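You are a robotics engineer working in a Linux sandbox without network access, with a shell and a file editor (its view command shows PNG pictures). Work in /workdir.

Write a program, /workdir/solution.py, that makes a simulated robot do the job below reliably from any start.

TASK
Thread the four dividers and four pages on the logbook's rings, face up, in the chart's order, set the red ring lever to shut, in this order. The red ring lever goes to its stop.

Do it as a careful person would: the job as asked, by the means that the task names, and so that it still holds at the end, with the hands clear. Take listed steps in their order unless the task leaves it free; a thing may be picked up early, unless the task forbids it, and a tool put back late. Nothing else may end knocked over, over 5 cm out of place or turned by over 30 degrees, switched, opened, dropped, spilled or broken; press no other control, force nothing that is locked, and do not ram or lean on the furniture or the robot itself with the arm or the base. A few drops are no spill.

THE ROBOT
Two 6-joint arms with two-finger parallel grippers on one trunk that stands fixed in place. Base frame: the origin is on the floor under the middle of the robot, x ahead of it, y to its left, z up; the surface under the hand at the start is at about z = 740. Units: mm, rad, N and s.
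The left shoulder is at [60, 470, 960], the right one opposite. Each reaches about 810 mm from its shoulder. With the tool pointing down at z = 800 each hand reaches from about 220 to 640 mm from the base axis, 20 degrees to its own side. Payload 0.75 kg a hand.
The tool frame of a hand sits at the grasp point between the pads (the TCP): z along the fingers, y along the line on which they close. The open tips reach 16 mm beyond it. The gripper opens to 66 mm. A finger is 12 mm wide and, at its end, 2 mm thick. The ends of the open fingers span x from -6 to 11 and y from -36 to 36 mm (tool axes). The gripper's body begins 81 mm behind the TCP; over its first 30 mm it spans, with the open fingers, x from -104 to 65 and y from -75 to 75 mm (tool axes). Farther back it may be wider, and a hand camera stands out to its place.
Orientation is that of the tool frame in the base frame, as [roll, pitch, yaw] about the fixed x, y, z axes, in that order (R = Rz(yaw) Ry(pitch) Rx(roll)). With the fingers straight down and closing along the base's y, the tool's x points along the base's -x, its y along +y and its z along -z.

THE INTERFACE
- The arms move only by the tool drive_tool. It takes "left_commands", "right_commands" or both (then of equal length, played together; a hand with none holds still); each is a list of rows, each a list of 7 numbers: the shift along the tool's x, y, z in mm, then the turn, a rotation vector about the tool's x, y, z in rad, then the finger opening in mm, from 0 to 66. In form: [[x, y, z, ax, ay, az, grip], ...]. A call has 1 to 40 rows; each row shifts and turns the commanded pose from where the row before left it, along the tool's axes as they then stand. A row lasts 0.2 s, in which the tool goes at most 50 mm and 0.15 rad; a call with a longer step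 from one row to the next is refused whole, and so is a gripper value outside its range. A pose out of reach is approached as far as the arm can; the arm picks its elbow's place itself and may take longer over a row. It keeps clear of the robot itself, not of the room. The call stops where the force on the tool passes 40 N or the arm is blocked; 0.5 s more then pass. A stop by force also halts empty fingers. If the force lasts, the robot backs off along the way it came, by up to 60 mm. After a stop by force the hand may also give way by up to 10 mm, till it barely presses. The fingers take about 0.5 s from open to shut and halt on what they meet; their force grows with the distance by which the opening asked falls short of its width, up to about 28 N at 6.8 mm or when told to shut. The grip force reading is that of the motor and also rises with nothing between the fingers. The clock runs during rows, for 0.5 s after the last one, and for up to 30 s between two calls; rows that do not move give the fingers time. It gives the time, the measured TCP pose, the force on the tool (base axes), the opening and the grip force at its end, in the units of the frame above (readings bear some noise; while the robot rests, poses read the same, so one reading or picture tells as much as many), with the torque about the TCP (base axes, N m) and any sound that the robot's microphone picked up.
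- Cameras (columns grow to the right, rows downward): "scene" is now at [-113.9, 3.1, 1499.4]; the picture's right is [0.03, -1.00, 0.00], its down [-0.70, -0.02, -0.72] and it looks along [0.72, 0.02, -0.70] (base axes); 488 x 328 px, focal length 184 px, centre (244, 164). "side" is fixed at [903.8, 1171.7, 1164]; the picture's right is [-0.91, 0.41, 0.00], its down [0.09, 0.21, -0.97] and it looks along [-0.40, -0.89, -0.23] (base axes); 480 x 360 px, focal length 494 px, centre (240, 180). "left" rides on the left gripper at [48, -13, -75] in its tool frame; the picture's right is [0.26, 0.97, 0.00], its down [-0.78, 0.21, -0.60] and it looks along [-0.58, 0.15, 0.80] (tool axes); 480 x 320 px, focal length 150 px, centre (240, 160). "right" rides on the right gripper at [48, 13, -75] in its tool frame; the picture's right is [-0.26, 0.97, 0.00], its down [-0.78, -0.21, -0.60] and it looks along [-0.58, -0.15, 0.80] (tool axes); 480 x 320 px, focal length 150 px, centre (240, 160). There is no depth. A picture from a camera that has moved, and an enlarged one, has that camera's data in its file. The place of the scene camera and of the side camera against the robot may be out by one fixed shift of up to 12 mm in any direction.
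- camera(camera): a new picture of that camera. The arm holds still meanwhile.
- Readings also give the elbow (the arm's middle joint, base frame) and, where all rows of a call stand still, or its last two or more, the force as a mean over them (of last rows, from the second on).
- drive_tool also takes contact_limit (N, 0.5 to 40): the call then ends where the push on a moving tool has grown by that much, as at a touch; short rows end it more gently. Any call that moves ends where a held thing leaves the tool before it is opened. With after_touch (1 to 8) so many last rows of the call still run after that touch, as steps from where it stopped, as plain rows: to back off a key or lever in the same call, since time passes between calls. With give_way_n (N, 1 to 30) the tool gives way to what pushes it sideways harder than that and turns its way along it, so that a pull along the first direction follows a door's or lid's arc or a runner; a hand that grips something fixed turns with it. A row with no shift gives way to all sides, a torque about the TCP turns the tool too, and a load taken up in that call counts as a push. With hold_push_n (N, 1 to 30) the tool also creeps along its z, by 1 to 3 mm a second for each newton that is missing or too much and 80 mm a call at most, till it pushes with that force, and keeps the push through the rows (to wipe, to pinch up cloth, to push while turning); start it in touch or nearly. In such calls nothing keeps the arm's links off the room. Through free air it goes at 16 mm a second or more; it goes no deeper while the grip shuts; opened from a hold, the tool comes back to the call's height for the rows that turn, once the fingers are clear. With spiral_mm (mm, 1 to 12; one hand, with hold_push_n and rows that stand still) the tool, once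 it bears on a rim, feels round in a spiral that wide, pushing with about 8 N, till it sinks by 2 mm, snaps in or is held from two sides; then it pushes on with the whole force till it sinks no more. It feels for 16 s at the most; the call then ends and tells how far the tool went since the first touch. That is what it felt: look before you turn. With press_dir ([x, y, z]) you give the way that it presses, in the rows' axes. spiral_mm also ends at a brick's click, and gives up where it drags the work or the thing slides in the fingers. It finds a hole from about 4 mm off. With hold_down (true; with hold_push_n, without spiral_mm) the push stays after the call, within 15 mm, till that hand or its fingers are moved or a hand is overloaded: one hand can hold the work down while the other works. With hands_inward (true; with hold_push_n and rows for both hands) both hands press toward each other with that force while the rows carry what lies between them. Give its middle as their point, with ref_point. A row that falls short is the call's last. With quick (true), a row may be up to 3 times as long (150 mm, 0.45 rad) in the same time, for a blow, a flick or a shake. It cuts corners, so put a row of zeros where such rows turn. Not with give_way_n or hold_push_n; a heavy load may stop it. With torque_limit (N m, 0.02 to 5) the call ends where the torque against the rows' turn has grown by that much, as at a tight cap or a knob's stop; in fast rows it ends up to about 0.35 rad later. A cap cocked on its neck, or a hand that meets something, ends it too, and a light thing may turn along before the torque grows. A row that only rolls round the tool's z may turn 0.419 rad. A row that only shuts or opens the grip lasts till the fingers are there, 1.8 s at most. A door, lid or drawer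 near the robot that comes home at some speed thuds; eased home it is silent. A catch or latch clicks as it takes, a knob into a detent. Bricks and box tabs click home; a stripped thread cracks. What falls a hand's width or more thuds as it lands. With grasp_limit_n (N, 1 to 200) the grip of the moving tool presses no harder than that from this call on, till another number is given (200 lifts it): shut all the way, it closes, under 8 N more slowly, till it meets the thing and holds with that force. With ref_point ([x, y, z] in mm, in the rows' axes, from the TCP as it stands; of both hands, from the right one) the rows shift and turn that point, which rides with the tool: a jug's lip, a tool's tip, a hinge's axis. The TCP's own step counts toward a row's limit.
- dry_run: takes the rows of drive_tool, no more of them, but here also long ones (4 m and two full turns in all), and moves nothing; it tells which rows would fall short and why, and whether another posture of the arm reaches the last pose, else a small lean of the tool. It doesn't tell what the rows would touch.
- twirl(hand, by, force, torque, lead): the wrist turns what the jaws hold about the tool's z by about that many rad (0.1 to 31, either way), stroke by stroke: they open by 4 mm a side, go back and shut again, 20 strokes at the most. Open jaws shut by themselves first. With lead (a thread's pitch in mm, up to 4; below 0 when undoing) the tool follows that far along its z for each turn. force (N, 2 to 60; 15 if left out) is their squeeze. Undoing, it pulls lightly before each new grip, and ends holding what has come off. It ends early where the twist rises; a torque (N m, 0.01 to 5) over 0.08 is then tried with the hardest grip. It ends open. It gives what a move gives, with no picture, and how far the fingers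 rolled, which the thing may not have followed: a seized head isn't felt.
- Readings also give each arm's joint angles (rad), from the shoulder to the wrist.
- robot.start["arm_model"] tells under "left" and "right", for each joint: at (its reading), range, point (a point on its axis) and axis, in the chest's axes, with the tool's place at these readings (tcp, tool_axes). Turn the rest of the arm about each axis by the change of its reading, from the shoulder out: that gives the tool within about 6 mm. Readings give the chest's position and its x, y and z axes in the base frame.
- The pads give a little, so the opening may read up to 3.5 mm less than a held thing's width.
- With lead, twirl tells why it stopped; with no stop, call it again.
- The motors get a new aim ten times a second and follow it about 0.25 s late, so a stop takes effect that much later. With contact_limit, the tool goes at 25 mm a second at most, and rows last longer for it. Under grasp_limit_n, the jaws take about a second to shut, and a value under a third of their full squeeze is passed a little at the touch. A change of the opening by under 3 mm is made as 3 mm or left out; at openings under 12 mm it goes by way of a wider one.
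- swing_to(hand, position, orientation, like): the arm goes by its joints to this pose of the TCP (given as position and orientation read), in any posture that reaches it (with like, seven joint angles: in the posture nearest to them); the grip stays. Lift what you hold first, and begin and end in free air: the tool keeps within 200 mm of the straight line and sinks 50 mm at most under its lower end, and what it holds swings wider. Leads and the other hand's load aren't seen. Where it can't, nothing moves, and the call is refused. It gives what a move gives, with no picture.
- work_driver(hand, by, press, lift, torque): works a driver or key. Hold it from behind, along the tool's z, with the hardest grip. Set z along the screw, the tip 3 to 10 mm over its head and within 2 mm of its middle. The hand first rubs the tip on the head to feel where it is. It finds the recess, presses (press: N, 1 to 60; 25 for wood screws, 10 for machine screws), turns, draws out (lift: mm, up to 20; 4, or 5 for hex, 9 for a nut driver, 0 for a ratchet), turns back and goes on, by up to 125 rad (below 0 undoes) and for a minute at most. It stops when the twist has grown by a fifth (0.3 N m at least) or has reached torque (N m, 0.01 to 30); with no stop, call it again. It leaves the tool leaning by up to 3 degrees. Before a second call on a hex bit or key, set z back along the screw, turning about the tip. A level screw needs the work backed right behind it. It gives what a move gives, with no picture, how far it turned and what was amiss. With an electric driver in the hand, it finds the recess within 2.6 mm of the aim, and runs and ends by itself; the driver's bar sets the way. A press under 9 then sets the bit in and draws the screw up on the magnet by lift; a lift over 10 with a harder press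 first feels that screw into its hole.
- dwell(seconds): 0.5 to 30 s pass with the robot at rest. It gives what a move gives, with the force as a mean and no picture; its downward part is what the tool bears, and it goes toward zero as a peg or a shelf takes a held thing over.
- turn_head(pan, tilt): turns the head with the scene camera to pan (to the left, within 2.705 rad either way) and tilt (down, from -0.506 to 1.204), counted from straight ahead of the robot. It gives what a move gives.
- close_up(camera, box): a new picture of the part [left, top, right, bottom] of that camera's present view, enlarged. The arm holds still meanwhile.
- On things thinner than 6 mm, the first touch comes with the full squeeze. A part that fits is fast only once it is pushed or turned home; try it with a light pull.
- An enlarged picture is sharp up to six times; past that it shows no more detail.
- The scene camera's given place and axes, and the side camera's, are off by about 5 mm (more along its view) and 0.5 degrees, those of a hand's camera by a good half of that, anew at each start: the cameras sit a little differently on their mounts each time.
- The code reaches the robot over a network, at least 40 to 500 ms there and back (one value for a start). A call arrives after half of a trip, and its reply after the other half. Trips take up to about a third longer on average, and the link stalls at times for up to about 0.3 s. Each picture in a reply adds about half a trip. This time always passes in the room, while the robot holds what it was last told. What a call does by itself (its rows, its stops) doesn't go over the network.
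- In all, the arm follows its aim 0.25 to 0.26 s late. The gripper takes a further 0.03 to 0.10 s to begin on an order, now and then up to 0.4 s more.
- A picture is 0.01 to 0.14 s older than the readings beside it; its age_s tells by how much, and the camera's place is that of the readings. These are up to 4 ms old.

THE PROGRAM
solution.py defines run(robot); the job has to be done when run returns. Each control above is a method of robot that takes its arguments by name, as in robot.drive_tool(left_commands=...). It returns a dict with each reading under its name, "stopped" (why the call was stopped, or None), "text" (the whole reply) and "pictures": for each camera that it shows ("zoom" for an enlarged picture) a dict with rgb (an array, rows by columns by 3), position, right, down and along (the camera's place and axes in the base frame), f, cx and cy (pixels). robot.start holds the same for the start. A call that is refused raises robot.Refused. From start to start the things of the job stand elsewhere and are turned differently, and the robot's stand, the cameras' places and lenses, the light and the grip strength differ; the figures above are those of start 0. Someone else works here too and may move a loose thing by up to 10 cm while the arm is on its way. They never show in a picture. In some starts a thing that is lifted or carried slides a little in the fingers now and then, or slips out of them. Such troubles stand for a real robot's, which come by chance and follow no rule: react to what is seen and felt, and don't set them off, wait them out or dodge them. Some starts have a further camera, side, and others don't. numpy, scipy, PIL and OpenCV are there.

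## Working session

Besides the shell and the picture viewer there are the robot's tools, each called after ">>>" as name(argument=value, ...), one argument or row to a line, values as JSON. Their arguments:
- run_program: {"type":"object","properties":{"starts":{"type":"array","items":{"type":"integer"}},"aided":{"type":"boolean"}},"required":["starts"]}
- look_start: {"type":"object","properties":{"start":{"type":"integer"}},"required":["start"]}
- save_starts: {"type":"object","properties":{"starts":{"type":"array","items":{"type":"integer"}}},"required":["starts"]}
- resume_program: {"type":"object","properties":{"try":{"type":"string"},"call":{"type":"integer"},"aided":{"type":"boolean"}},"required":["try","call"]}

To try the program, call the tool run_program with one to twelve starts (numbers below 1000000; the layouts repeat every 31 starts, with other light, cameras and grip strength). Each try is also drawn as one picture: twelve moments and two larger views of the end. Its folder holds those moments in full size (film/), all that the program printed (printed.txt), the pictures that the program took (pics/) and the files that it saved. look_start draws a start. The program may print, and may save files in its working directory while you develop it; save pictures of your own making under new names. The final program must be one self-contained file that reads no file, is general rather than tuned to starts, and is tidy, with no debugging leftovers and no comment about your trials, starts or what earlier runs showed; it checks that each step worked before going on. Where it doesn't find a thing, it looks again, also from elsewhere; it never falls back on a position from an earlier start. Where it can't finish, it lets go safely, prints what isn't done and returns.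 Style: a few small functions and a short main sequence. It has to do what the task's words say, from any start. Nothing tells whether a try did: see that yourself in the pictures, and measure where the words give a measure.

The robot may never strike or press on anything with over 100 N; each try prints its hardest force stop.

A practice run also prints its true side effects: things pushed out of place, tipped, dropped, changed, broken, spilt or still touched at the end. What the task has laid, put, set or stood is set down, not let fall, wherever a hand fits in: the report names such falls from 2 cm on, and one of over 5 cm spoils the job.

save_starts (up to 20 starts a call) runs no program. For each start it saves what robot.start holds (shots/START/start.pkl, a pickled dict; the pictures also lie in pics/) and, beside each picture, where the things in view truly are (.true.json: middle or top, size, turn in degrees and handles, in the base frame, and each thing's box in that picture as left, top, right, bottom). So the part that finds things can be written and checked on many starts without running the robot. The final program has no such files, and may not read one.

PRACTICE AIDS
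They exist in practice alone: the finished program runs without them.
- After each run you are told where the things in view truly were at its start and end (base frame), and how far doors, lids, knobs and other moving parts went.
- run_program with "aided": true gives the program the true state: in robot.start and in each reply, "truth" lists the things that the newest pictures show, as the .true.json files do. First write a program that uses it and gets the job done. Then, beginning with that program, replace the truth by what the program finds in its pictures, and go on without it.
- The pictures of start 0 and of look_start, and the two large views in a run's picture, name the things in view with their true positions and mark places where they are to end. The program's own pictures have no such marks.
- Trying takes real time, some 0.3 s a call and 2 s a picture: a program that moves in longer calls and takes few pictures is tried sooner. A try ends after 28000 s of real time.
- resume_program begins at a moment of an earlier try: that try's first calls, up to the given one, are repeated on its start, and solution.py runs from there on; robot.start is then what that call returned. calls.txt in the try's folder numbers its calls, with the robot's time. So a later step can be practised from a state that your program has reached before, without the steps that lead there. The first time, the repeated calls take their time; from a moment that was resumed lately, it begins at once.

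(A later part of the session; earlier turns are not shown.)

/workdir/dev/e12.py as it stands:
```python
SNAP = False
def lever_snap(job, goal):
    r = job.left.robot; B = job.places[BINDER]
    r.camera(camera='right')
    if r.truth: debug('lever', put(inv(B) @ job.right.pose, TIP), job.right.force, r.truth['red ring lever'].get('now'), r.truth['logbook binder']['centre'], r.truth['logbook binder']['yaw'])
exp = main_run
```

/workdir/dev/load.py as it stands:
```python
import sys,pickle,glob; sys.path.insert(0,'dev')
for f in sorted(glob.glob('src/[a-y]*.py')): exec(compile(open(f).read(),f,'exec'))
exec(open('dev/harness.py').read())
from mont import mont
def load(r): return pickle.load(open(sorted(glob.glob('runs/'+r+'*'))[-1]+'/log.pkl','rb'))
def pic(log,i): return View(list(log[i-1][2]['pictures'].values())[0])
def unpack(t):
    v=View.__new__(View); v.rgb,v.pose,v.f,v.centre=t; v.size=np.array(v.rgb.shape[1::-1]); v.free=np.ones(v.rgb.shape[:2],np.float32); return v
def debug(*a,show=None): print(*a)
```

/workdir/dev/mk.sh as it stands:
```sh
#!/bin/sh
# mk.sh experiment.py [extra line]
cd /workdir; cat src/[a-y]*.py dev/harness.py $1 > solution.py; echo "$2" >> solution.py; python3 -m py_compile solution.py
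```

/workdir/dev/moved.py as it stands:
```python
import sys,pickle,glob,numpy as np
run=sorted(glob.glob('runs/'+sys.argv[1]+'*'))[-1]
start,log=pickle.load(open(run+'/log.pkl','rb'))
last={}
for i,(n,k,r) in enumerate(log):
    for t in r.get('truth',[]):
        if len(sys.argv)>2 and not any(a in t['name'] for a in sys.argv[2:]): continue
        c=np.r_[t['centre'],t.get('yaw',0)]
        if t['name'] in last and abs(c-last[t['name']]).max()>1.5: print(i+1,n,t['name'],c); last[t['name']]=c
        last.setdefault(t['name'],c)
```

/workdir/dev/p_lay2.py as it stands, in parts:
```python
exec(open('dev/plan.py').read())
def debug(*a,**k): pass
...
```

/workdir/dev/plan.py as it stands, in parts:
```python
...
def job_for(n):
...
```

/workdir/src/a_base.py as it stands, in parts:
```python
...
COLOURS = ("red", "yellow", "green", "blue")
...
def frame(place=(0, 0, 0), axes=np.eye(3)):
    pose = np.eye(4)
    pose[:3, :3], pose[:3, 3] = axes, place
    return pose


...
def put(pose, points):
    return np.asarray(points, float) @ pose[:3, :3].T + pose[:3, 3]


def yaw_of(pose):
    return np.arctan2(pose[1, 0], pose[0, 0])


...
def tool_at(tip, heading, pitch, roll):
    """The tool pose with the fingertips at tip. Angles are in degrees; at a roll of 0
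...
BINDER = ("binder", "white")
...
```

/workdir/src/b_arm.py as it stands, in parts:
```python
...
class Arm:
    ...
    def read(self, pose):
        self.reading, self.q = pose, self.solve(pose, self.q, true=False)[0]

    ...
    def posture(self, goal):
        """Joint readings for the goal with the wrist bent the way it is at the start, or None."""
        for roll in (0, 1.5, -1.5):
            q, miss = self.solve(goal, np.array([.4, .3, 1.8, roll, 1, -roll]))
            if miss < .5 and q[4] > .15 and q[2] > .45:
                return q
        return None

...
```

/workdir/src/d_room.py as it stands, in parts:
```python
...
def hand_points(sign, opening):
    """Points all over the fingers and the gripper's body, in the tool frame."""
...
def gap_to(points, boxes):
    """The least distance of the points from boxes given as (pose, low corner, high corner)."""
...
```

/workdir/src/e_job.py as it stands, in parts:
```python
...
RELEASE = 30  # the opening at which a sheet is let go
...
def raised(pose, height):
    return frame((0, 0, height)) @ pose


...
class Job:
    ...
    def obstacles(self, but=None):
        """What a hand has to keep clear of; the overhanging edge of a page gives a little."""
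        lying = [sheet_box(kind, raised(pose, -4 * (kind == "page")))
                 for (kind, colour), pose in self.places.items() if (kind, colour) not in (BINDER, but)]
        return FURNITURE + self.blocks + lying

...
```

```bash
cd /workdir && cat dev/plan.py; cat > dev/p_lay3.py <<'E'
exec(open('dev/plan.py').read())
def debug(*a,**k): pass
pts=np.concatenate(hand_points(-1,RELEASE))
for n in range(31):
    j,T=job_for(n); B=j.places[BINDER]; boxes=[b for b in j.obstacles() if gap_to([put(B,(0,-150,0))],[b])<250]; out=[]
    for edge,start,ends,pile in ((-108,-60,(-60,),0),(-98,0,(0,-30,-60),1),(-98,-60,(-60,),2.5)):
        for z, x, heading, pitch in product(range(13, 55, 5), ends, (90, 70, 50), range(30, 61, 3)):
            poses=[raised(B,pile) @ tool_at(tip, heading, pitch, 0) @ frame((0, RELEASE / 2, 0)) for tip in (((start + x) / 2, edge + 13, z / 2 + 22), (x, edge + 5, z), (x, edge - 14, z))]
            if all(gap_to(put(P,pts),boxes)>10 and j.right.posture(P) is not None for P in poses[::-1]): break
        out.append(f'{z}/{x}/{heading}/{pitch}')
    print(n,B[:2,3].round(),round(np.degrees(yaw_of(B))),*out, [j.places['page',c][:2,3].round().tolist() for c in COLOURS])
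E
time python3 dev/p_lay3.py
```

```text
exec(open('dev/load.py').read())
import json
def job_for(n):
    class R: start=pickle.load(open(f'shots/{n}/start.pkl','rb'))
    T={}
    for f in glob.glob(f'shots/{n}/pics/*.true.json'):
        d=json.load(open(f)); d=d if isinstance(d,list) else d.get('things',d)
        T.update({t['name']:t for t in d})
    j=Job.__new__(Job); j.left,j.right=Arm(R,'left'),Arm(R,'right'); j.places=true_places(T); j.pile=0; j.tried=[]
    j.blocks=[b for c in COLOURS for b in rack_boxes(j.places['page',c])]
    return j,T
ORDER=[(k,c) for c in ('blue','green','yellow','red') for k in ('divider','page')]
0 [457. -76.] 0 13/-60/50/48 13/-60/50/51 13/-60/50/42 [[330.0, 292.0], [330.0, -398.0], [330.0, 426.0], [330.0, -264.0]]
1 [462. -41.] -7 13/-60/90/51 13/0/90/51 13/-60/90/42 [[380.0, 342.0], [380.0, -348.0], [380.0, 476.0], [380.0, -214.0]]
2 [461. -36.] -4 13/-60/90/48 13/0/70/48 13/-60/90/42 [[380.0, 342.0], [380.0, -348.0], [380.0, 476.0], [380.0, -214.0]]
3 [509. -32.] 2 13/-60/70/54 13/-60/70/51 13/-60/70/42 [[380.0, 342.0], [380.0, -348.0], [380.0, 476.0], [380.0, -214.0]]
4 [445. -40.] -10 13/-60/90/48 13/0/90/48 13/-60/90/42 [[380.0, 342.0], [380.0, -348.0], [380.0, 476.0], [380.0, -214.0]]
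5 [454. -31.] -7 13/-60/90/45 13/0/70/45 13/-60/90/39 [[380.0, 342.0], [380.0, -348.0], [380.0, 476.0], [380.0, -214.0]]
6 [443. -34.] -11 13/-60/90/45 13/0/90/45 13/-60/90/39 [[380.0, 342.0], [380.0, -348.0], [380.0, 476.0], [380.0, -214.0]]
7 [476. -51.] -5 18/-60/90/51 13/0/50/57 13/-60/90/48 [[380.0, 342.0], [380.0, -348.0], [380.0, 476.0], [380.0, -214.0]]
8 [477. -43.] 6 18/-60/90/57 13/-30/70/54 13/-60/90/51 [[380.0, 342.0], [380.0, -348.0], [380.0, 476.0], [380.0, -214.0]]
9 [448. -55.] -3 18/-60/90/60 13/-30/90/57 13/-60/90/54 [[380.0, 342.0], [380.0, -348.0], [380.0, 476.0], [380.0, -214.0]]
10 [ 419. -150.] -1 18/-60/90/54 13/0/90/54 13/-60/90/51 [[380.0, 242.0], [380.0, -448.0], [380.0, 376.0], [380.0, -314.0]]
11 [460. -31.] -5 13/-60/90/45 13/0/70/45 13/-60/90/39 [[380.0, 342.0], [380.0, -348.0], [380.0, 476.0], [380.0, -214.0]]
12 [517. -43.] 0 18/-60/70/51 13/-60/70/54 13/-60/70/48 [[380.0, 342.0], [380.0, -348.0], [380.0, 476.0], [380.0, -214.0]]
13 [ 484. -103.] 1 23/-60/90/48 13/-30/70/60 13/-60/90/54 [[380.0, 292.0], [380.0, -398.0], [380.0, 426.0], [380.0, -264.0]]
14 [464. -39.] -10 13/-60/90/48 13/0/50/60 13/-60/90/42 [[380.0, 342.0], [380.0, -348.0], [380.0, 476.0], [380.0, -214.0]]
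15 [457. -92.] -3 13/-60/90/54 13/-30/50/48 13/-60/90/45 [[330.0, 292.0], [330.0, -398.0], [330.0, 426.0], [330.0, -264.0]]
16 [515. -31.] 1 13/-60/70/51 13/-60/70/48 13/-60/70/42 [[380.0, 342.0], [380.0, -348.0], [380.0, 476.0], [380.0, -214.0]]
17 [439. -79.] 2 13/-60/70/51 13/-60/70/51 13/-60/70/42 [[330.0, 292.0], [330.0, -398.0], [330.0, 426.0], [330.0, -264.0]]
18 [497. -39.] 11 18/-60/50/57 13/-60/50/54 13/-60/50/51 [[380.0, 342.0], [380.0, -348.0], [380.0, 476.0], [380.0, -214.0]]
19 [497. -35.] -9 13/-60/90/45 13/-30/70/48 13/-60/90/39 [[380.0, 342.0], [380.0, -348.0], [380.0, 476.0], [380.0, -214.0]]
20 [ 441. -152.] -4 18/-60/90/54 13/0/90/57 13/-60/90/48 [[380.0, 242.0], [380.0, -448.0], [380.0, 376.0], [380.0, -314.0]]
21 [421. -86.] 9 13/-60/90/60 13/0/90/57 13/-60/90/48 [[380.0, 292.0], [380.0, -398.0], [380.0, 426.0], [380.0, -264.0]]
22 [506. -31.] 5 48/-60/90/48 33/0/90/60 38/-60/90/54 [[380.0, 342.0], [380.0, -348.0], [380.0, 476.0], [380.0, -214.0]]
23 [490. -56.] -2 23/-60/90/48 13/-60/90/57 13/-60/90/54 [[380.0, 342.0], [380.0, -348.0], [380.0, 476.0], [380.0, -214.0]]
24 [442. -37.] 15 18/-60/90/57 13/-30/70/48 13/-60/90/51 [[380.0, 342.0], [380.0, -348.0], [380.0, 476.0], [380.0, -214.0]]
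25 [448. -40.] 5 13/-60/90/60 13/0/50/48 13/-60/90/48 [[380.0, 342.0], [380.0, -348.0], [380.0, 476.0], [380.0, -214.0]]
26 [519. -38.] -17 13/-60/90/42 13/0/50/57 13/-60/90/39 [[380.0, 342.0], [380.0, -348.0], [380.0, 476.0], [380.0, -214.0]]
27 [439. -95.] -5 13/-60/90/54 13/-30/70/51 13/-60/90/45 [[330.0, 292.0], [330.0, -398.0], [330.0, 426.0], [330.0, -264.0]]
28 [449. -29.] 5 13/-60/90/51 13/-30/70/60 13/-60/90/42 [[380.0, 342.0], [380.0, -348.0], [380.0, 476.0], [380.0, -214.0]]
29 [ 428. -148.] -3 13/-60/90/60 13/0/90/51 13/-60/90/48 [[380.0, 242.0], [380.0, -448.0], [380.0, 376.0], [380.0, -314.0]]
30 [443. -43.] -3 13/-60/90/54 13/0/70/51 13/-60/90/45 [[380.0, 342.0], [380.0, -348.0], [380.0, 476.0], [380.0, -214.0]]
real	0m7.463s
user	0m7.531s
sys	0m0.079s
```

```bash
cd /workdir && sh dev/mk.sh dev/e12.py
```

```text
(no output)
```

>>> run_program(
  starts=[17,27,20,43,22,18,24,9],
  aided=true,
)

```text
start 17: the program ran to its end; ended at 925 s after 569 calls; force stops 0; side effects: none; picture: runs/032_start17/film.png
truly, at the start (base frame, mm): blue divider middle [510.0, 231.0, 786.0], turned -83.0 degrees; shut down page middle [330.0, -304.0, 762.0], its own corners [[244.0, -254.0, 761.0], [244.0, -362.0, 762.0], [415.0, -362.0, 762.0], [415.0, -254.0, 762.0]], 100% lying open; green divider middle [507.0, -453.0, 786.0], turned -92.0 degrees; cameras page middle [330.0, 386.0, 762.0], its own corners [[245.0, 436.0, 761.0], [245.0, 328.0, 761.0], [416.0, 328.0, 762.0], [416.0, 436.0, 762.0]], 100% lying open; yellow divider middle [512.0, 400.0, 786.0], turned -89.0 degrees; batteries page middle [330.0, -438.0, 762.0], its own corners [[244.0, -388.0, 761.0], [244.0, -496.0, 761.0], [415.0, -496.0, 762.0], [415.0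, -388.0, 762.0]], 100% lying open; red divider middle [506.0, -287.0, 786.0], turned -86.0 degrees; start up page middle [330.0, 252.0, 762.0], its own corners [[245.0, 302.0, 761.0], [245.0, 194.0, 761.0], [416.0, 194.0, 762.0], [416.0, 302.0, 762.0]], 100% lying open; logbook binder middle [440.0, -111.0, 756.0], turned -88.0 degrees; red ring lever middle [351.0, -51.0, 751.0], turned to 45.0 degrees (shut 0.0, open 45.0); logbook ring bow middle [437.0, -35.0, 774.0], turned to 45.0 degrees (shut 0.0, open 45.0); logbook front cover middle [432.0, 94.0, 741.0], turned to -0.0 degrees (shut 90.0, open 0.0); logbook spine middle [436.0, -9.0, 741.0], turned to -0.0 degrees (shut 90.0, open 0.0)
truly, at the end (base frame, mm): blue divider middle [434.0, -124.0, 744.0], turned -90.0 degrees; shut down page middle [433.0, -120.0, 745.0], its own corners [[348.0, -70.0, 745.0], [348.0, -178.0, 744.0], [518.0, -179.0, 745.0], [519.0, -71.0, 745.0]], 100% lying open; green divider middle [435.0, -124.0, 746.0], turned -90.0 degrees; cameras page middle [433.0, -120.0, 747.0], its own corners [[347.0, -71.0, 747.0], [348.0, -179.0, 747.0], [519.0, -178.0, 747.0], [518.0, -70.0, 747.0]], 100% lying open; yellow divider middle [434.0, -124.0, 748.0], turned -89.0 degrees; batteries page middle [433.0, -120.0, 749.0], its own corners [[347.0, -71.0, 749.0], [348.0, -179.0, 749.0], [519.0, -177.0, 749.0], [518.0, -69.0, 749.0]], 100% lying open; red divider middle [434.0, -125.0, 750.0], turned -89.0 degrees; start up page middle [436.0, -119.0, 751.0], its own corners [[348.0, -73.0, 751.0], [353.0, -181.0, 751.0], [524.0, -172.0, 750.0], [518.0, -64.0, 751.0]], 100% lying open; logbook binder middle [434.0, -112.0, 756.0], turned -88.0 degrees; red ring lever middle [353.0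, -51.0, 761.0], turned to -0.0 degrees (shut 0.0, open 45.0); box file middle [755.0, -550.0, 920.0], turned -90.0 degrees
truly, parts that move: red ring lever turns from 0 (shut) to 45 (open) degrees: 45 at the start, -0 to 45 on the way, -0 at the end; logbook ring bow turns from 0 (shut) to 45 (open) degrees: 45 at the start, -0 to 45 on the way, -0 at the end; logbook front cover turns from 90 (shut) to 0 (open) degrees: -0 at the start, -0 to 1 on the way, -0 at the end; logbook spine turns from 90 (shut) to 0 (open) degrees: -0 at the start, -1.3 to -0 on the way, -0 at the end; hole punch lever turns from 0 (shut) to 16 (open) degrees: -0 at the start, -0 to -0 on the way, -0 at the end
All eight sheets are on the rings, and the rings are shut.

start 27: the program ran to its end; ended at 1048 s after 599 calls; force stops 0; side effects: none; picture: runs/032_start27/film.png
truly, at the start (base frame, mm): blue divider middle [499.0, 244.0, 786.0], turned -91.0 degrees; shut down page middle [330.0, -304.0, 762.0], its own corners [[244.0, -254.0, 761.0], [244.0, -362.0, 762.0], [415.0, -362.0, 762.0], [415.0, -254.0, 762.0]], 100% lying open; green divider middle [511.0, -465.0, 786.0], turned -95.0 degrees; cameras page middle [330.0, 386.0, 762.0], its own corners [[245.0, 436.0, 761.0], [245.0, 328.0, 761.0], [416.0, 328.0, 762.0], [416.0, 436.0, 762.0]], 100% lying open; yellow divider middle [493.0, 402.0, 786.0], turned -93.0 degrees; batteries page middle [330.0, -438.0, 762.0], its own corners [[244.0, -388.0, 761.0], [244.0, -496.0, 761.0], [415.0, -496.0, 762.0], [415.0, -388.0, 762.0]], 100% lying open; red divider middle [505.0, -303.0, 786.0], turned -88.0 degrees; start up page middle [330.0, 252.0, 762.0], its own corners [[245.0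, 302.0, 761.0], [245.0, 194.0, 761.0], [416.0, 194.0, 762.0], [416.0, 302.0, 762.0]], 100% lying open; logbook binder middle [436.0, -127.0, 756.0], turned -95.0 degrees; red ring lever middle [356.0, -55.0, 751.0], turned to 45.0 degrees (shut 0.0, open 45.0); logbook front cover middle [456.0, 77.0, 741.0], turned to -0.0 degrees (shut 90.0, open 0.0); logbook ring bow middle [444.0, -50.0, 774.0], turned to 45.0 degrees (shut 0.0, open 45.0); logbook spine middle [446.0, -25.0, 741.0], turned to -0.0 degrees (shut 90.0, open 0.0)
truly, at the end (base frame, mm): blue divider middle [438.0, -135.0, 744.0], turned -96.0 degrees; shut down page middle [434.0, -132.0, 745.0], its own corners [[355.0, -71.0, 745.0], [341.0, -178.0, 745.0], [511.0, -201.0, 745.0], [525.0, -94.0, 745.0]], 100% lying open; green divider middle [437.0, -136.0, 746.0], turned -96.0 degrees; cameras page middle [434.0, -132.0, 747.0], its own corners [[357.0, -70.0, 747.0], [341.0, -177.0, 747.0], [510.0, -202.0, 747.0], [526.0, -95.0, 747.0]], 100% lying open; yellow divider middle [436.0, -138.0, 748.0], turned -96.0 degrees; batteries page middle [435.0, -133.0, 749.0], its own corners [[357.0, -73.0, 749.0], [343.0, -180.0, 749.0], [512.0, -201.0, 749.0], [526.0, -94.0, 749.0]], 100% lying open; red divider middle [435.0, -138.0, 750.0], turned -96.0 degrees; start up page middle [436.0, -134.0, 751.0], its own corners [[356.0, -76.0, 751.0], [346.0, -183.0, 750.0], [516.0, -200.0, 751.0], [526.0, -93.0, 751.0]], 100% lying open; logbook binder middle [437.0, -124.0, 756.0], turned -96.0 degrees; red ring lever middle [365.0, -53.0, 761.0], turned to -0.0 degrees (shut 0.0, open 45.0); box file middle [755.0, -550.0, 920.0], turned -90.0 degrees
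truly, parts that move: red ring lever turns from 0 (shut) to 45 (open) degrees: 45 at the start, -0 to 45 on the way, -0 at the end; logbook front cover turns from 90 (shut) to 0 (open) degrees: -0 at the start, -0 to 0.6 on the way, -0 at the end; logbook ring bow turns from 0 (shut) to 45 (open) degrees: 45 at the start, -0 to 45 on the way, -0 at the end; logbook spine turns from 90 (shut) to 0 (open) degrees: -0 at the start, -0.8 to -0 on the way, -0 at the end; hole punch lever turns from 0 (shut) to 16 (open) degrees: -0 at the start, -0 to -0 on the way, -0 at the end
All eight sheets are on the rings, and the rings are shut.

start 20: the program ran to its end; ended at 959 s after 557 calls; force stops 0; side effects: none; picture: runs/032_start20/film.png
truly, at the start (base frame, mm): blue divider middle [572.0, 173.0, 786.0], turned -90.0 degrees; shut down page middle [380.0, -354.0, 762.0], its own corners [[294.0, -304.0, 761.0], [294.0, -412.0, 762.0], [465.0, -412.0, 762.0], [465.0, -304.0, 762.0]], 100% lying open; green divider middle [546.0, -517.0, 786.0], turned -97.0 degrees; cameras page middle [380.0, 336.0, 762.0], its own corners [[295.0, 386.0, 761.0], [295.0, 278.0, 761.0], [466.0, 278.0, 762.0], [466.0, 386.0, 762.0]], 100% lying open; yellow divider middle [549.0, 345.0, 786.0], turned -96.0 degrees; batteries page middle [380.0, -488.0, 762.0], its own corners [[294.0, -438.0, 761.0], [294.0, -546.0, 761.0], [465.0, -546.0, 762.0], [465.0, -438.0, 762.0]], 100% lying open; red divider middle [568.0, -350.0, 786.0], turned -90.0 degrees; start up page middle [380.0, 202.0, 762.0], its own corners [[295.0, 252.0, 761.0], [295.0, 144.0, 761.0], [466.0, 144.0, 762.0], [466.0, 252.0, 762.0]], 100% lying open; logbook binder middle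 [439.0, -184.0, 756.0], turned -94.0 degrees; red ring lever middle [357.0, -114.0, 751.0], turned to 45.0 degrees (shut 0.0, open 45.0); logbook front cover middle [455.0, 20.0, 741.0], turned to -0.0 degrees (shut 90.0, open 0.0); logbook ring bow middle [445.0, -108.0, 774.0], turned to 45.0 degrees (shut 0.0, open 45.0); logbook spine middle [447.0, -82.0, 741.0], turned to -0.0 degrees (shut 90.0, open 0.0)
truly, at the end (base frame, mm): blue divider middle [437.0, -195.0, 744.0], turned -96.0 degrees; shut down page middle [438.0, -191.0, 745.0], its own corners [[355.0, -137.0, 745.0], [350.0, -245.0, 745.0], [521.0, -253.0, 745.0], [526.0, -145.0, 745.0]], 100% lying open; green divider middle [436.0, -196.0, 746.0], turned -96.0 degrees; cameras page middle [439.0, -191.0, 747.0], its own corners [[357.0, -135.0, 747.0], [349.0, -243.0, 747.0], [520.0, -254.0, 747.0], [527.0, -147.0, 747.0]], 100% lying open; yellow divider middle [435.0, -194.0, 748.0], turned -95.0 degrees; batteries page middle [436.0, -191.0, 749.0], its own corners [[354.0, -135.0, 749.0], [346.0, -242.0, 749.0], [517.0, -255.0, 749.0], [525.0, -147.0, 749.0]], 100% lying open; red divider middle [437.0, -196.0, 750.0], turned -96.0 degrees; start up page middle [435.0, -192.0, 751.0], its own corners [[355.0, -133.0, 750.0], [343.0, -240.0, 750.0], [513.0, -259.0, 750.0], [525.0, -151.0, 751.0]], 100% lying open; logbook binder middle [437.0, -183.0, 756.0], turned -95.0 degrees; red ring lever middle [365.0, -112.0, 761.0], turned to -0.0 degrees (shut 0.0, open 45.0); logbook ring bow middle [442.0, -130.0, 775.0], turned to -0.0 degrees (shut 0.0, open 45.0)
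truly, parts that move: red ring lever turns from 0 (shut) to 45 (open) degrees: 45 at the start, -0 to 45 on the way, -0 at the end; logbook front cover turns from 90 (shut) to 0 (open) degrees: -0 at the start, -0 to 1.9 on the way, -0 at the end; logbook ring bow turns from 0 (shut) to 45 (open) degrees: 45 at the start, -0 to 45 on the way, -0 at the end; logbook spine turns from 90 (shut) to 0 (open) degrees: -0 at the start, -2.6 to -0 on the way, -0 at the end; hole punch lever turns from 0 (shut) to 16 (open) degrees: -0 at the start, -0 to -0 on the way, -0 at the end
All eight sheets are on the rings, and the rings are shut.

start 43: the program ran to its end; ended at 866 s after 558 calls; force stops 0; side effects: none; picture: runs/032_start43/film.png
truly, at the start (base frame, mm): blue divider middle [568.0, 290.0, 786.0], turned -90.0 degrees; shut down page middle [380.0, -254.0, 762.0], its own corners [[294.0, -204.0, 761.0], [294.0, -312.0, 762.0], [465.0, -312.0, 762.0], [465.0, -204.0, 762.0]], 100% lying open; green divider middle [549.0, -404.0, 786.0], turned -92.0 degrees; cameras page middle [380.0, 436.0, 762.0], its own corners [[295.0, 486.0, 761.0], [295.0, 378.0, 761.0], [466.0, 378.0, 762.0], [466.0, 486.0, 762.0]], 100% lying open; yellow divider middle [550.0, 443.0, 786.0], turned -97.0 degrees; batteries page middle [380.0, -388.0, 762.0], its own corners [[294.0, -338.0, 761.0], [294.0, -446.0, 761.0], [465.0, -446.0, 762.0], [465.0, -338.0, 762.0]], 100% lying open; red divider middle [568.0, -250.0, 786.0], turned -90.0 degrees; start up page middle [380.0, 302.0, 762.0], its own corners [[295.0, 352.0, 761.0], [295.0, 244.0, 761.0], [466.0, 244.0, 762.0], [466.0, 352.0, 762.0]], 100% lying open; logbook binder middle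 [517.0, -75.0, 756.0], turned -90.0 degrees; red ring lever middle [430.0, -10.0, 751.0], turned to 45.0 degrees (shut 0.0, open 45.0); logbook front cover middle [517.0, 131.0, 741.0], turned to -0.0 degrees (shut 90.0, open 0.0); logbook ring bow middle [517.0, 2.0, 774.0], turned to 45.0 degrees (shut 0.0, open 45.0); logbook spine middle [517.0, 28.0, 741.0], turned to -0.0 degrees (shut 90.0, open 0.0)
truly, at the end (base frame, mm): blue divider middle [515.0, -87.0, 744.0], turned -92.0 degrees; shut down page middle [515.0, -85.0, 746.0], its own corners [[429.0, -35.0, 745.0], [432.0, -143.0, 748.0], [599.0, -143.0, 746.0], [600.0, -35.0, 746.0]], 100% lying open; green divider middle [515.0, -87.0, 747.0], turned -92.0 degrees; cameras page middle [508.0, -90.0, 747.0], its own corners [[436.0, -23.0, 745.0], [413.0, -127.0, 753.0], [578.0, -165.0, 745.0], [598.0, -60.0, 745.0]], 100% lying open; yellow divider middle [514.0, -86.0, 750.0], turned -92.0 degrees; batteries page middle [517.0, -84.0, 751.0], its own corners [[430.0, -36.0, 748.0], [434.0, -144.0, 750.0], [602.0, -140.0, 745.0], [601.0, -32.0, 749.0]], 100% lying open; red divider middle [518.0, -85.0, 753.0], turned -90.0 degrees; start up page middle [515.0, -82.0, 755.0], its own corners [[429.0, -32.0, 752.0], [429.0, -140.0, 758.0], [600.0, -140.0, 755.0], [600.0, -33.0, 751.0]], 100% lying open; logbook binder middle [516.0, -75.0, 756.0], turned -90.0 degrees; red ring lever middle [438.0, -11.0, 761.0], turned to -0.0 degrees (shut 0.0, open 45.0)
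truly, parts that move: red ring lever turns from 0 (shut) to 45 (open) degrees: 45 at the start, -0 to 45 on the way, -0 at the end; logbook front cover turns from 90 (shut) to 0 (open) degrees: -0 at the start, -0 to 1 on the way, -0 at the end; logbook ring bow turns from 0 (shut) to 45 (open) degrees: 45 at the start, -0 to 45 on the way, -0 at the end; logbook spine turns from 90 (shut) to 0 (open) degrees: -0 at the start, -1.4 to -0 on the way, -0 at the end; hole punch lever turns from 0 (shut) to 16 (open) degrees: -0 at the start, -0 to -0 on the way, -0 at the end
All eight sheets are on the rings, and the rings are shut.

start 22: the program ran to its end; ended at 1102 s after 538 calls; force stops 0; side effects: none; picture: runs/032_start22/film.png
truly, at the start (base frame, mm): blue divider middle [565.0, 267.0, 786.0], turned -92.0 degrees; shut down page middle [380.0, -254.0, 762.0], its own corners [[295.0, -204.0, 761.0], [294.0, -312.0, 762.0], [465.0, -312.0, 762.0], [465.0, -204.0, 762.0]], 100% lying open; green divider middle [548.0, -413.0, 786.0], turned -88.0 degrees; cameras page middle [380.0, 436.0, 762.0], its own corners [[295.0, 486.0, 761.0], [295.0, 378.0, 761.0], [465.0, 378.0, 762.0], [465.0, 486.0, 762.0]], 100% lying open; yellow divider middle [549.0, 445.0, 786.0], turned -98.0 degrees; batteries page middle [380.0, -388.0, 762.0], its own corners [[295.0, -338.0, 761.0], [295.0, -446.0, 761.0], [465.0, -446.0, 762.0], [465.0, -338.0, 762.0]], 100% lying open; red divider middle [545.0, -245.0, 786.0], turned -92.0 degrees; start up page middle [380.0, 302.0, 762.0], its own corners [[295.0, 352.0, 761.0], [295.0, 244.0, 761.0], [465.0, 244.0, 762.0], [465.0, 352.0, 762.0]], 100% lying open; logbook binder middle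 [509.0, -63.0, 756.0], turned -85.0 degrees; red ring lever middle [418.0, -7.0, 751.0], turned to 45.0 degrees (shut 0.0, open 45.0); logbook front cover middle [493.0, 141.0, 741.0], turned to -0.0 degrees (shut 90.0, open 0.0); logbook ring bow middle [503.0, 13.0, 774.0], turned to 45.0 degrees (shut 0.0, open 45.0); logbook spine middle [501.0, 39.0, 741.0], turned to -0.0 degrees (shut 90.0, open 0.0); filing chart middle [787.0, 84.0, 873.0], turned -84.0 degrees
truly, at the end (base frame, mm): blue divider middle [506.0, -73.0, 744.0], turned -88.0 degrees; shut down page middle [508.0, -67.0, 745.0], its own corners [[418.0, -24.0, 745.0], [427.0, -132.0, 745.0], [597.0, -118.0, 745.0], [589.0, -10.0, 745.0]], 100% lying open; green divider middle [507.0, -73.0, 746.0], turned -87.0 degrees; cameras page middle [507.0, -67.0, 747.0], its own corners [[418.0, -25.0, 747.0], [427.0, -132.0, 747.0], [598.0, -118.0, 747.0], [588.0, -10.0, 747.0]], 100% lying open; yellow divider middle [507.0, -73.0, 748.0], turned -87.0 degrees; batteries page middle [508.0, -67.0, 749.0], its own corners [[418.0, -25.0, 749.0], [429.0, -132.0, 749.0], [599.0, -116.0, 749.0], [588.0, -9.0, 749.0]], 100% lying open; red divider middle [506.0, -72.0, 750.0], turned -85.0 degrees; start up page middle [508.0, -67.0, 751.0], its own corners [[418.0, -26.0, 751.0], [429.0, -133.0, 750.0], [599.0, -116.0, 750.0], [588.0, -8.0, 751.0]], 100% lying open; logbook binder middle [507.0, -60.0, 756.0], turned -86.0 degrees; red ring lever middle [424.0, -2.0, 761.0], turned to -0.0 degrees (shut 0.0, open 45.0)
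truly, parts that move: red ring lever turns from 0 (shut) to 45 (open) degrees: 45 at the start, -0 to 45 on the way, -0 at the end; logbook front cover turns from 90 (shut) to 0 (open) degrees: -0 at the start, -0 to 0.1 on the way, -0 at the end; logbook ring bow turns from 0 (shut) to 45 (open) degrees: 45 at the start, -0 to 45 on the way, -0 at the end; logbook spine turns from 90 (shut) to 0 (open) degrees: -0 at the start, -0.1 to -0 on the way, -0 at the end; hole punch lever turns from 0 (shut) to 16 (open) degrees: -0 at the start, -0 to -0 on the way, -0 at the end
All eight sheets are on the rings, and the rings are shut.

start 18: the program ran to its end; ended at 1051 s after 624 calls; force stops 0; side effects: none; picture: runs/032_start18/film.png
truly, at the start (base frame, mm): blue divider middle [562.0, 288.0, 786.0], turned -90.0 degrees; shut down page middle [380.0, -254.0, 762.0], its own corners [[294.0, -204.0, 761.0], [294.0, -312.0, 762.0], [465.0, -312.0, 762.0], [465.0, -204.0, 762.0]], 100% lying open; green divider middle [561.0, -400.0, 786.0], turned -91.0 degrees; cameras page middle [380.0, 436.0, 762.0], its own corners [[295.0, 486.0, 761.0], [295.0, 378.0, 761.0], [466.0, 378.0, 762.0], [466.0, 486.0, 762.0]], 100% lying open; yellow divider middle [553.0, 440.0, 786.0], turned -89.0 degrees; batteries page middle [380.0, -388.0, 762.0], its own corners [[294.0, -338.0, 761.0], [294.0, -446.0, 761.0], [465.0, -446.0, 762.0], [465.0, -338.0, 762.0]], 100% lying open; red divider middle [568.0, -250.0, 786.0], turned -90.0 degrees; start up page middle [380.0, 302.0, 762.0], its own corners [[295.0, 352.0, 761.0], [295.0, 244.0, 761.0], [466.0, 244.0, 762.0], [466.0, 352.0, 762.0]], 100% lying open; logbook binder middle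 [503.0, -70.0, 756.0], turned -79.0 degrees; red ring lever middle [406.0, -24.0, 751.0], turned to 45.0 degrees (shut 0.0, open 45.0); logbook front cover middle [464.0, 132.0, 741.0], turned to -0.0 degrees (shut 90.0, open 0.0); logbook ring bow middle [488.0, 6.0, 774.0], turned to 45.0 degrees (shut 0.0, open 45.0); logbook spine middle [484.0, 31.0, 741.0], turned to -0.0 degrees (shut 90.0, open 0.0)
truly, at the end (base frame, mm): blue divider middle [510.0, -107.0, 744.0], turned -79.0 degrees; shut down page middle [512.0, -102.0, 747.0], its own corners [[418.0, -72.0, 746.0], [441.0, -177.0, 754.0], [608.0, -141.0, 749.0], [585.0, -36.0, 745.0]], 100% lying open; green divider middle [514.0, -107.0, 752.0], turned -78.0 degrees; cameras page middle [510.0, -87.0, 797.0], its own corners [[419.0, -70.0, 763.0], [435.0, -139.0, 844.0], [601.0, -101.0, 843.0], [582.0, -34.0, 762.0]], 74% lying open; yellow divider middle [509.0, -86.0, 799.0], turned -78.0 degrees; batteries page middle [508.0, -83.0, 798.0], its own corners [[418.0, -70.0, 762.0], [435.0, -138.0, 843.0], [600.0, -99.0, 843.0], [583.0, -30.0, 762.0]], 71% lying open; red divider middle [500.0, -73.0, 800.0], turned -75.0 degrees; start up page middle [380.0, 302.0, 762.0], its own corners [[295.0, 352.0, 761.0], [295.0, 244.0, 761.0], [466.0, 244.0, 762.0], [466.0, 352.0, 762.0]], 100% lying open; logbook binder middle [510.0, -94.0, 756.0], turned -78.0 degrees; red ring lever middle [412.0, -50.0, 751.0], turned to 45.0 degrees (shut 0.0, open 45.0)
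truly, parts that move: red ring lever turns from 0 (shut) to 45 (open) degrees: 45 at the start, 45 to 45 on the way, 45 at the end; logbook front cover turns from 90 (shut) to 0 (open) degrees: -0 at the start, -0 to -0 on the way, -0 at the end; logbook ring bow turns from 0 (shut) to 45 (open) degrees: 45 at the start, 45 to 45 on the way, 45 at the end; logbook spine turns from 90 (shut) to 0 (open) degrees: -0 at the start, -0 to -0 on the way, -0 at the end; hole punch lever turns from 0 (shut) to 16 (open) degrees: -0 at the start, -0 to -0 on the way, -0 at the end
trying again, because the red divider is not to be seen 547
trying again, because the red divider is not to be seen 570
trying again, because the red divider is not to be seen 593
trying again, because the red divider is not to be seen 616
Stopped, because no try worked. Not done: the red divider, the red page, the ring lever.

start 24: the program ran to its end; ended at 973 s after 606 calls; force stops 0; side effects: none; picture: runs/032_start24/film.png
truly, at the start (base frame, mm): blue divider middle [554.0, 281.0, 786.0], turned -97.0 degrees; shut down page middle [380.0, -254.0, 762.0], its own corners [[294.0, -204.0, 761.0], [294.0, -312.0, 762.0], [465.0, -312.0, 762.0], [465.0, -204.0, 762.0]], 100% lying open; green divider middle [542.0, -413.0, 786.0], turned -95.0 degrees; cameras page middle [380.0, 436.0, 762.0], its own corners [[295.0, 486.0, 761.0], [295.0, 378.0, 761.0], [466.0, 378.0, 762.0], [466.0, 486.0, 762.0]], 100% lying open; yellow divider middle [560.0, 462.0, 786.0], turned -91.0 degrees; batteries page middle [380.0, -388.0, 762.0], its own corners [[294.0, -338.0, 761.0], [294.0, -446.0, 761.0], [465.0, -446.0, 762.0], [465.0, -338.0, 762.0]], 100% lying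 open; red divider middle [568.0, -250.0, 786.0], turned -90.0 degrees; start up page middle [380.0, 302.0, 762.0], its own corners [[295.0, 352.0, 761.0], [295.0, 244.0, 761.0], [466.0, 244.0, 762.0], [466.0, 352.0, 762.0]], 100% lying open; logbook binder middle [450.0, -68.0, 756.0], turned -75.0 degrees; red ring lever middle [349.0, -28.0, 751.0], turned to 45.0 degrees (shut 0.0, open 45.0); logbook ring bow middle [430.0, 7.0, 774.0], turned to 45.0 degrees (shut 0.0, open 45.0); logbook spine middle [424.0, 32.0, 741.0], turned to -0.0 degrees (shut 90.0, open 0.0); logbook front cover middle [398.0, 131.0, 741.0], turned to -0.0 degrees (shut 90.0, open 0.0)
truly, at the end (base frame, mm): blue divider middle [451.0, -78.0, 744.0], turned -76.0 degrees; shut down page middle [449.0, -77.0, 745.0], its own corners [[354.0, -47.0, 745.0], [379.0, -152.0, 745.0], [546.0, -113.0, 745.0], [521.0, -8.0, 745.0]], 100% lying open; green divider middle [452.0, -79.0, 746.0], turned -76.0 degrees; cameras page middle [450.0, -76.0, 747.0], its own corners [[355.0, -47.0, 747.0], [380.0, -152.0, 747.0], [546.0, -114.0, 747.0], [522.0, -8.0, 747.0]], 100% lying open; yellow divider middle [453.0, -80.0, 748.0], turned -75.0 degrees; batteries page middle [450.0, -76.0, 749.0], its own corners [[355.0, -48.0, 749.0], [381.0, -153.0, 749.0], [547.0, -112.0, 749.0], [522.0, -7.0, 749.0]], 100% lying open; red divider middle [454.0, -81.0, 750.0], turned -76.0 degrees; start up page middle [450.0, -77.0, 751.0], its own corners [[355.0, -48.0, 749.0], [380.0, -153.0, 751.0], [547.0, -113.0, 750.0], [522.0, -8.0, 751.0]], 100% lying open; logbook binder middle [449.0, -67.0, 756.0], turned -76.0 degrees; red ring lever middle [357.0, -25.0, 761.0], turned to -0.0 degrees (shut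 0.0, open 45.0)
truly, parts that move: red ring lever turns from 0 (shut) to 45 (open) degrees: 45 at the start, -0 to 45 on the way, -0 at the end; logbook ring bow turns from 0 (shut) to 45 (open) degrees: 45 at the start, -0 to 45 on the way, -0 at the end; logbook spine turns from 90 (shut) to 0 (open) degrees: -0 at the start, -0.3 to -0 on the way, -0 at the end; logbook front cover turns from 90 (shut) to 0 (open) degrees: -0 at the start, -0 to 0.2 on the way, -0 at the end; hole punch lever turns from 0 (shut) to 16 (open) degrees: -0 at the start, -0 to -0 on the way, -0 at the end
All eight sheets are on the rings, and the rings are shut.

start 9: the program ran to its end; ended at 882 s after 555 calls; force stops 0; side effects: none; picture: runs/032_start9/film.png
truly, at the start (base frame, mm): blue divider middle [553.0, 284.0, 786.0], turned -83.0 degrees; shut down page middle [380.0, -254.0, 762.0], its own corners [[295.0, -204.0, 761.0], [294.0, -312.0, 762.0], [465.0, -312.0, 762.0], [465.0, -204.0, 762.0]], 100% lying open; green divider middle [552.0, -410.0, 786.0], turned -96.0 degrees; cameras page middle [380.0, 436.0, 762.0], its own corners [[295.0, 486.0, 761.0], [295.0, 378.0, 761.0], [465.0, 378.0, 762.0], [465.0, 486.0, 762.0]], 100% lying open; yellow divider middle [565.0, 453.0, 786.0], turned -94.0 degrees; batteries page middle [380.0, -388.0, 762.0], its own corners [[295.0, -338.0, 761.0], [295.0, -446.0, 761.0], [465.0, -446.0, 762.0], [465.0, -338.0, 762.0]], 100% lying open; red divider middle [554.0, -253.0, 786.0], turned -90.0 degrees; start up page middle [380.0, 302.0, 762.0], its own corners [[295.0, 352.0, 761.0], [295.0, 244.0, 761.0], [465.0, 244.0, 762.0], [465.0, 352.0, 762.0]], 100% lying open; logbook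 binder middle [446.0, -87.0, 756.0], turned -93.0 degrees; red ring lever middle [363.0, -18.0, 751.0], turned to 45.0 degrees (shut 0.0, open 45.0); logbook front cover middle [457.0, 118.0, 741.0], turned to -0.0 degrees (shut 90.0, open 0.0); logbook ring bow middle [450.0, -10.0, 774.0], turned to 45.0 degrees (shut 0.0, open 45.0); logbook spine middle [452.0, 16.0, 741.0], turned to -0.0 degrees (shut 90.0, open 0.0)
truly, at the end (base frame, mm): blue divider middle [447.0, -96.0, 744.0], turned -93.0 degrees; shut down page middle [446.0, -91.0, 745.0], its own corners [[363.0, -38.0, 745.0], [359.0, -146.0, 745.0], [530.0, -153.0, 745.0], [534.0, -45.0, 745.0]], 100% lying open; green divider middle [448.0, -97.0, 746.0], turned -93.0 degrees; cameras page middle [446.0, -91.0, 747.0], its own corners [[363.0, -38.0, 747.0], [358.0, -145.0, 747.0], [529.0, -153.0, 747.0], [534.0, -45.0, 747.0]], 100% lying open; yellow divider middle [447.0, -97.0, 748.0], turned -94.0 degrees; batteries page middle [445.0, -93.0, 749.0], its own corners [[363.0, -37.0, 749.0], [355.0, -144.0, 749.0], [526.0, -157.0, 749.0], [534.0, -50.0, 749.0]], 100% lying open; red divider middle [445.0, -98.0, 750.0], turned -94.0 degrees; start up page middle [447.0, -94.0, 751.0], its own corners [[363.0, -41.0, 751.0], [359.0, -148.0, 750.0], [530.0, -155.0, 750.0], [534.0, -47.0, 751.0]], 100% lying open; logbook binder middle [447.0, -85.0, 756.0], turned -93.0 degrees; red ring lever middle [371.0, -17.0, 761.0], turned to -0.0 degrees (shut 0.0, open 45.0)
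truly, parts that move: red ring lever turns from 0 (shut) to 45 (open) degrees: 45 at the start, -0 to 45 on the way, -0 at the end; logbook front cover turns from 90 (shut) to 0 (open) degrees: -0 at the start, -0 to 1.9 on the way, -0 at the end; logbook ring bow turns from 0 (shut) to 45 (open) degrees: 45 at the start, -0 to 45 on the way, -0 at the end; logbook spine turns from 90 (shut) to 0 (open) degrees: -0 at the start, -2.5 to -0 on the way, -0 at the end; hole punch lever turns from 0 (shut) to 16 (open) degrees: -0 at the start, -0 to -0 on the way, -0 at the end
All eight sheets are on the rings, and the rings are shut.
```

```bash
cd /workdir; grep -n "lay\|HOLES\|check\|pitch" runs/032_start43/dbg.txt | cut -d: -f2- | sed -n 10,50p | cut -c1-130; python3 dev/moved.py 032_start43 binder
```

```text
20 check ('divider', 'blue') 0.88 [-0. -0.  0.]
48 check ('binder', 'white') 0.91 [-0.  0. -0.]
53 pitch 35
65 HOLES ('divider', 'blue') 0 [  0.6   0.4 -11.3   0.    0.5 -10.6]
65 pitch 60
65 lay [ -60. -103.   13.]
71 check ('binder', 'white') 0.99 [ 0.1 -0.   0. ]
72 check ('divider', 'blue') 0.88 [ 0.1 -0.1 -2.1]
73 check ('page', 'blue') 0.89 [0. 0. 0.]
115 check ('binder', 'white') 0.96 [ 0. -0.  0.]
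120 pitch 31
136 HOLES ('page', 'blue') 0 [ -1.7  -0.7 -12.   -2.1  -0.3 -12.6]
136 pitch 51
136 lay [-60. -93.  13.]
142 check ('binder', 'white') 0.99 [ 0.1  0.  -0. ]
143 check ('page', 'blue') 0.67 [-1.6  0.1 -2.4]
144 check ('divider', 'green') 0.88 [-0.  0.  0.]
184 check ('binder', 'white') 0.93 [0. 0. 0.]
189 pitch 36
201 HOLES ('divider', 'green') 0 [ -0.1  -0.2 -12.5  -0.3   0.1 -12.9]
201 pitch 48
201 lay [-60. -93.  13.]
207 check ('binder', 'white') 0.99 [ 0.1  0.  -0. ]
208 check ('divider', 'green') 0.84 [-1.  -0.2 -2.3]
209 check ('page', 'green') 1.0 [-0.1 -0.  -0. ]
241 check ('binder', 'white') 0.94 [-0. -0.  0.]
246 pitch 32
257 HOLES ('page', 'green') 0 [ -0.1   1.3 -10.   -0.5   0.9 -12.6]
257 pitch 51
257 lay [-60. -93.  13.]
263 check ('binder', 'white') 0.99 [ 0.  0. -0.]
264 check ('page', 'green') 0.94 [-1.6  0.1 -2.7]
265 check ('divider', 'yellow') 0.88 [-0. -0. -0.]
292 check ('binder', 'white') 0.94 [ 0. -0.  0.]
297 pitch 36
309 HOLES ('divider', 'yellow') 0 [  0.3   0.4 -12.5  -0.2   0.8 -12.5]
309 pitch 42
309 lay [-60. -93.  13.]
315 check ('binder', 'white') 0.96 [ 0.1 -0.  -0. ]
316 check ('divider', 'yellow') 0.89 [-1.5 -0.1 -2.6]
317 check ('page', 'yellow') 1.0 [ 0. -0.  0.]
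63 drive_tool logbook binder [518. -73. 756. -90.]
548 drive_tool logbook binder [516. -72. 756. -90.]
549 drive_tool logbook binder [517. -75. 756. -91.]
551 drive_tool logbook binder [516. -73. 756. -90.]
555 drive_tool logbook binder [516. -75. 756. -90.]
```

```bash
cd /workdir && grep -n "lay\|HOLES\|check\|pitch" runs/032_start18/dbg.txt | cut -d: -f2- | sed -n 10,66p | cut -c1-130; python3 dev/moved.py 032_start18 binder
```

```text
20 check ('divider', 'blue') 0.88 [-0.1 -0.   0. ]
48 check ('binder', 'white') 0.91 [-0. -0. -0.]
53 pitch 36
63 HOLES ('divider', 'blue') 0 [ -1.   -0.  -12.1  -1.2   0.2 -11.8]
63 pitch 57
63 lay [ -60. -103.   18.]
69 check ('binder', 'white') 0.98 [-0.  -0.1 -0. ]
70 check ('divider', 'blue') 0.86 [-1.6 -0.2 -2.5]
71 check ('page', 'blue') 0.94 [0.1 0.  0. ]
112 check ('binder', 'white') 0.93 [-0. -0. -0.]
117 pitch 32
134 HOLES ('page', 'blue') 0 [ 4.4  3.5 -1.3  4.1  2.4 -3.2]
137 HOLES ('page', 'blue') 1 [ 1.9 -1.6  0.1  1.6 -1.2 -1.2]
140 HOLES ('page', 'blue') 2 [-1.4 -1.9 -7.2 -1.6 -0.4 -6.4]
140 pitch 54
140 lay [-60. -93.  13.]
146 check ('binder', 'white') 0.98 [-0. -0. -0.]
147 check ('page', 'blue') 1.0 [-0.7  0.1 -2.8]
148 check ('divider', 'green') 0.88 [0.1 0.  0. ]
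189 check ('binder', 'white') 0.92 [-0. -0.  0.]
194 pitch 35
224 HOLES ('divider', 'green') 0 [ -1.6  -0.3 -12.1  -1.9   0.2 -11.5]
224 pitch 51
224 lay [-60. -93.  13.]
230 check ('binder', 'white') 0.97 [ 0.7  4.1 -0.8]
231 check ('divider', 'green') 0.86 [-0.4 -0.1 -2.4]
232 check ('page', 'green') 1.0 [-0. -0.  0.]
264 check ('binder', 'white') 0.92 [-0.  0.  0.]
269 pitch 32
291 HOLES ('page', 'green') 0 [  1.4  -0.5 -10.8   1.   -0.4 -10.7]
291 pitch 48
291 lay [-60. -93.  13.]
297 check ('binder', 'white') 0.97 [-0. -0. -0.]
298 check ('page', 'green') 0.94 [-1.5  0.2 -2.8]
299 check ('divider', 'yellow') 0.88 [-0. -0.  0.]
326 check ('binder', 'white') 0.92 [0. 0. 0.]
331 pitch 35
363 HOLES ('divider', 'yellow') 0 [ -0.5   0.5 -11.4  -0.8   0.5 -11.2]
363 pitch 45
363 lay [-60. -93.  13.]
369 check ('binder', 'white') 0.95 [-0. -0. -0.]
370 check ('divider', 'yellow') 0.89 [-2.1  0.1 -2.6]
371 check ('page', 'yellow') 1.0 [-0.  0. -0.]
415 check ('binder', 'white') 0.92 [0. 0. 0.]
420 pitch 32
437 HOLES ('page', 'yellow') 0 [ 1.9  0.1 -3.4  1.3  2.9 -3.5]
440 HOLES ('page', 'yellow') 1 [ -0.9  -1.5 -16.5  -2.5   6.3  -4.4]
443 HOLES ('page', 'yellow') 2 [ -0.7   1.3 -19.3  -2.8   4.1  -3.2]
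446 HOLES ('page', 'yellow') 3 [  2.   -0.  -16.1   0.8  -1.5  -3.1]
458 HOLES ('page', 'yellow') 0 [  0.3  -1.1 -11.7  -0.1  -1.1  -6.7]
458 pitch 60
458 lay [-60. -93.  13.]
464 check ('binder', 'white') 0.95 [-0. -0. -0.]
465 check ('page', 'yellow') 0.92 [-2.8  0.3 -2.3]
466 check ('divider', 'red') 0.3 [-15.7   6.2  -0.7]
470 check ('divider', 'red') 0.88 [ 0.1 -0.1 -0.1]
508 check ('binder', 'white') 0.91 [-0. -0. -0.]
222 drive_tool logbook binder [503. -68. 756. -79.]
226 drive_tool logbook binder [502. -64. 756. -80.]
524 close_up logbook binder [504. -65. 756. -80.]
527 drive_tool logbook binder [506. -68. 756. -79.]
528 drive_tool logbook binder [510. -94. 756. -78.]
```

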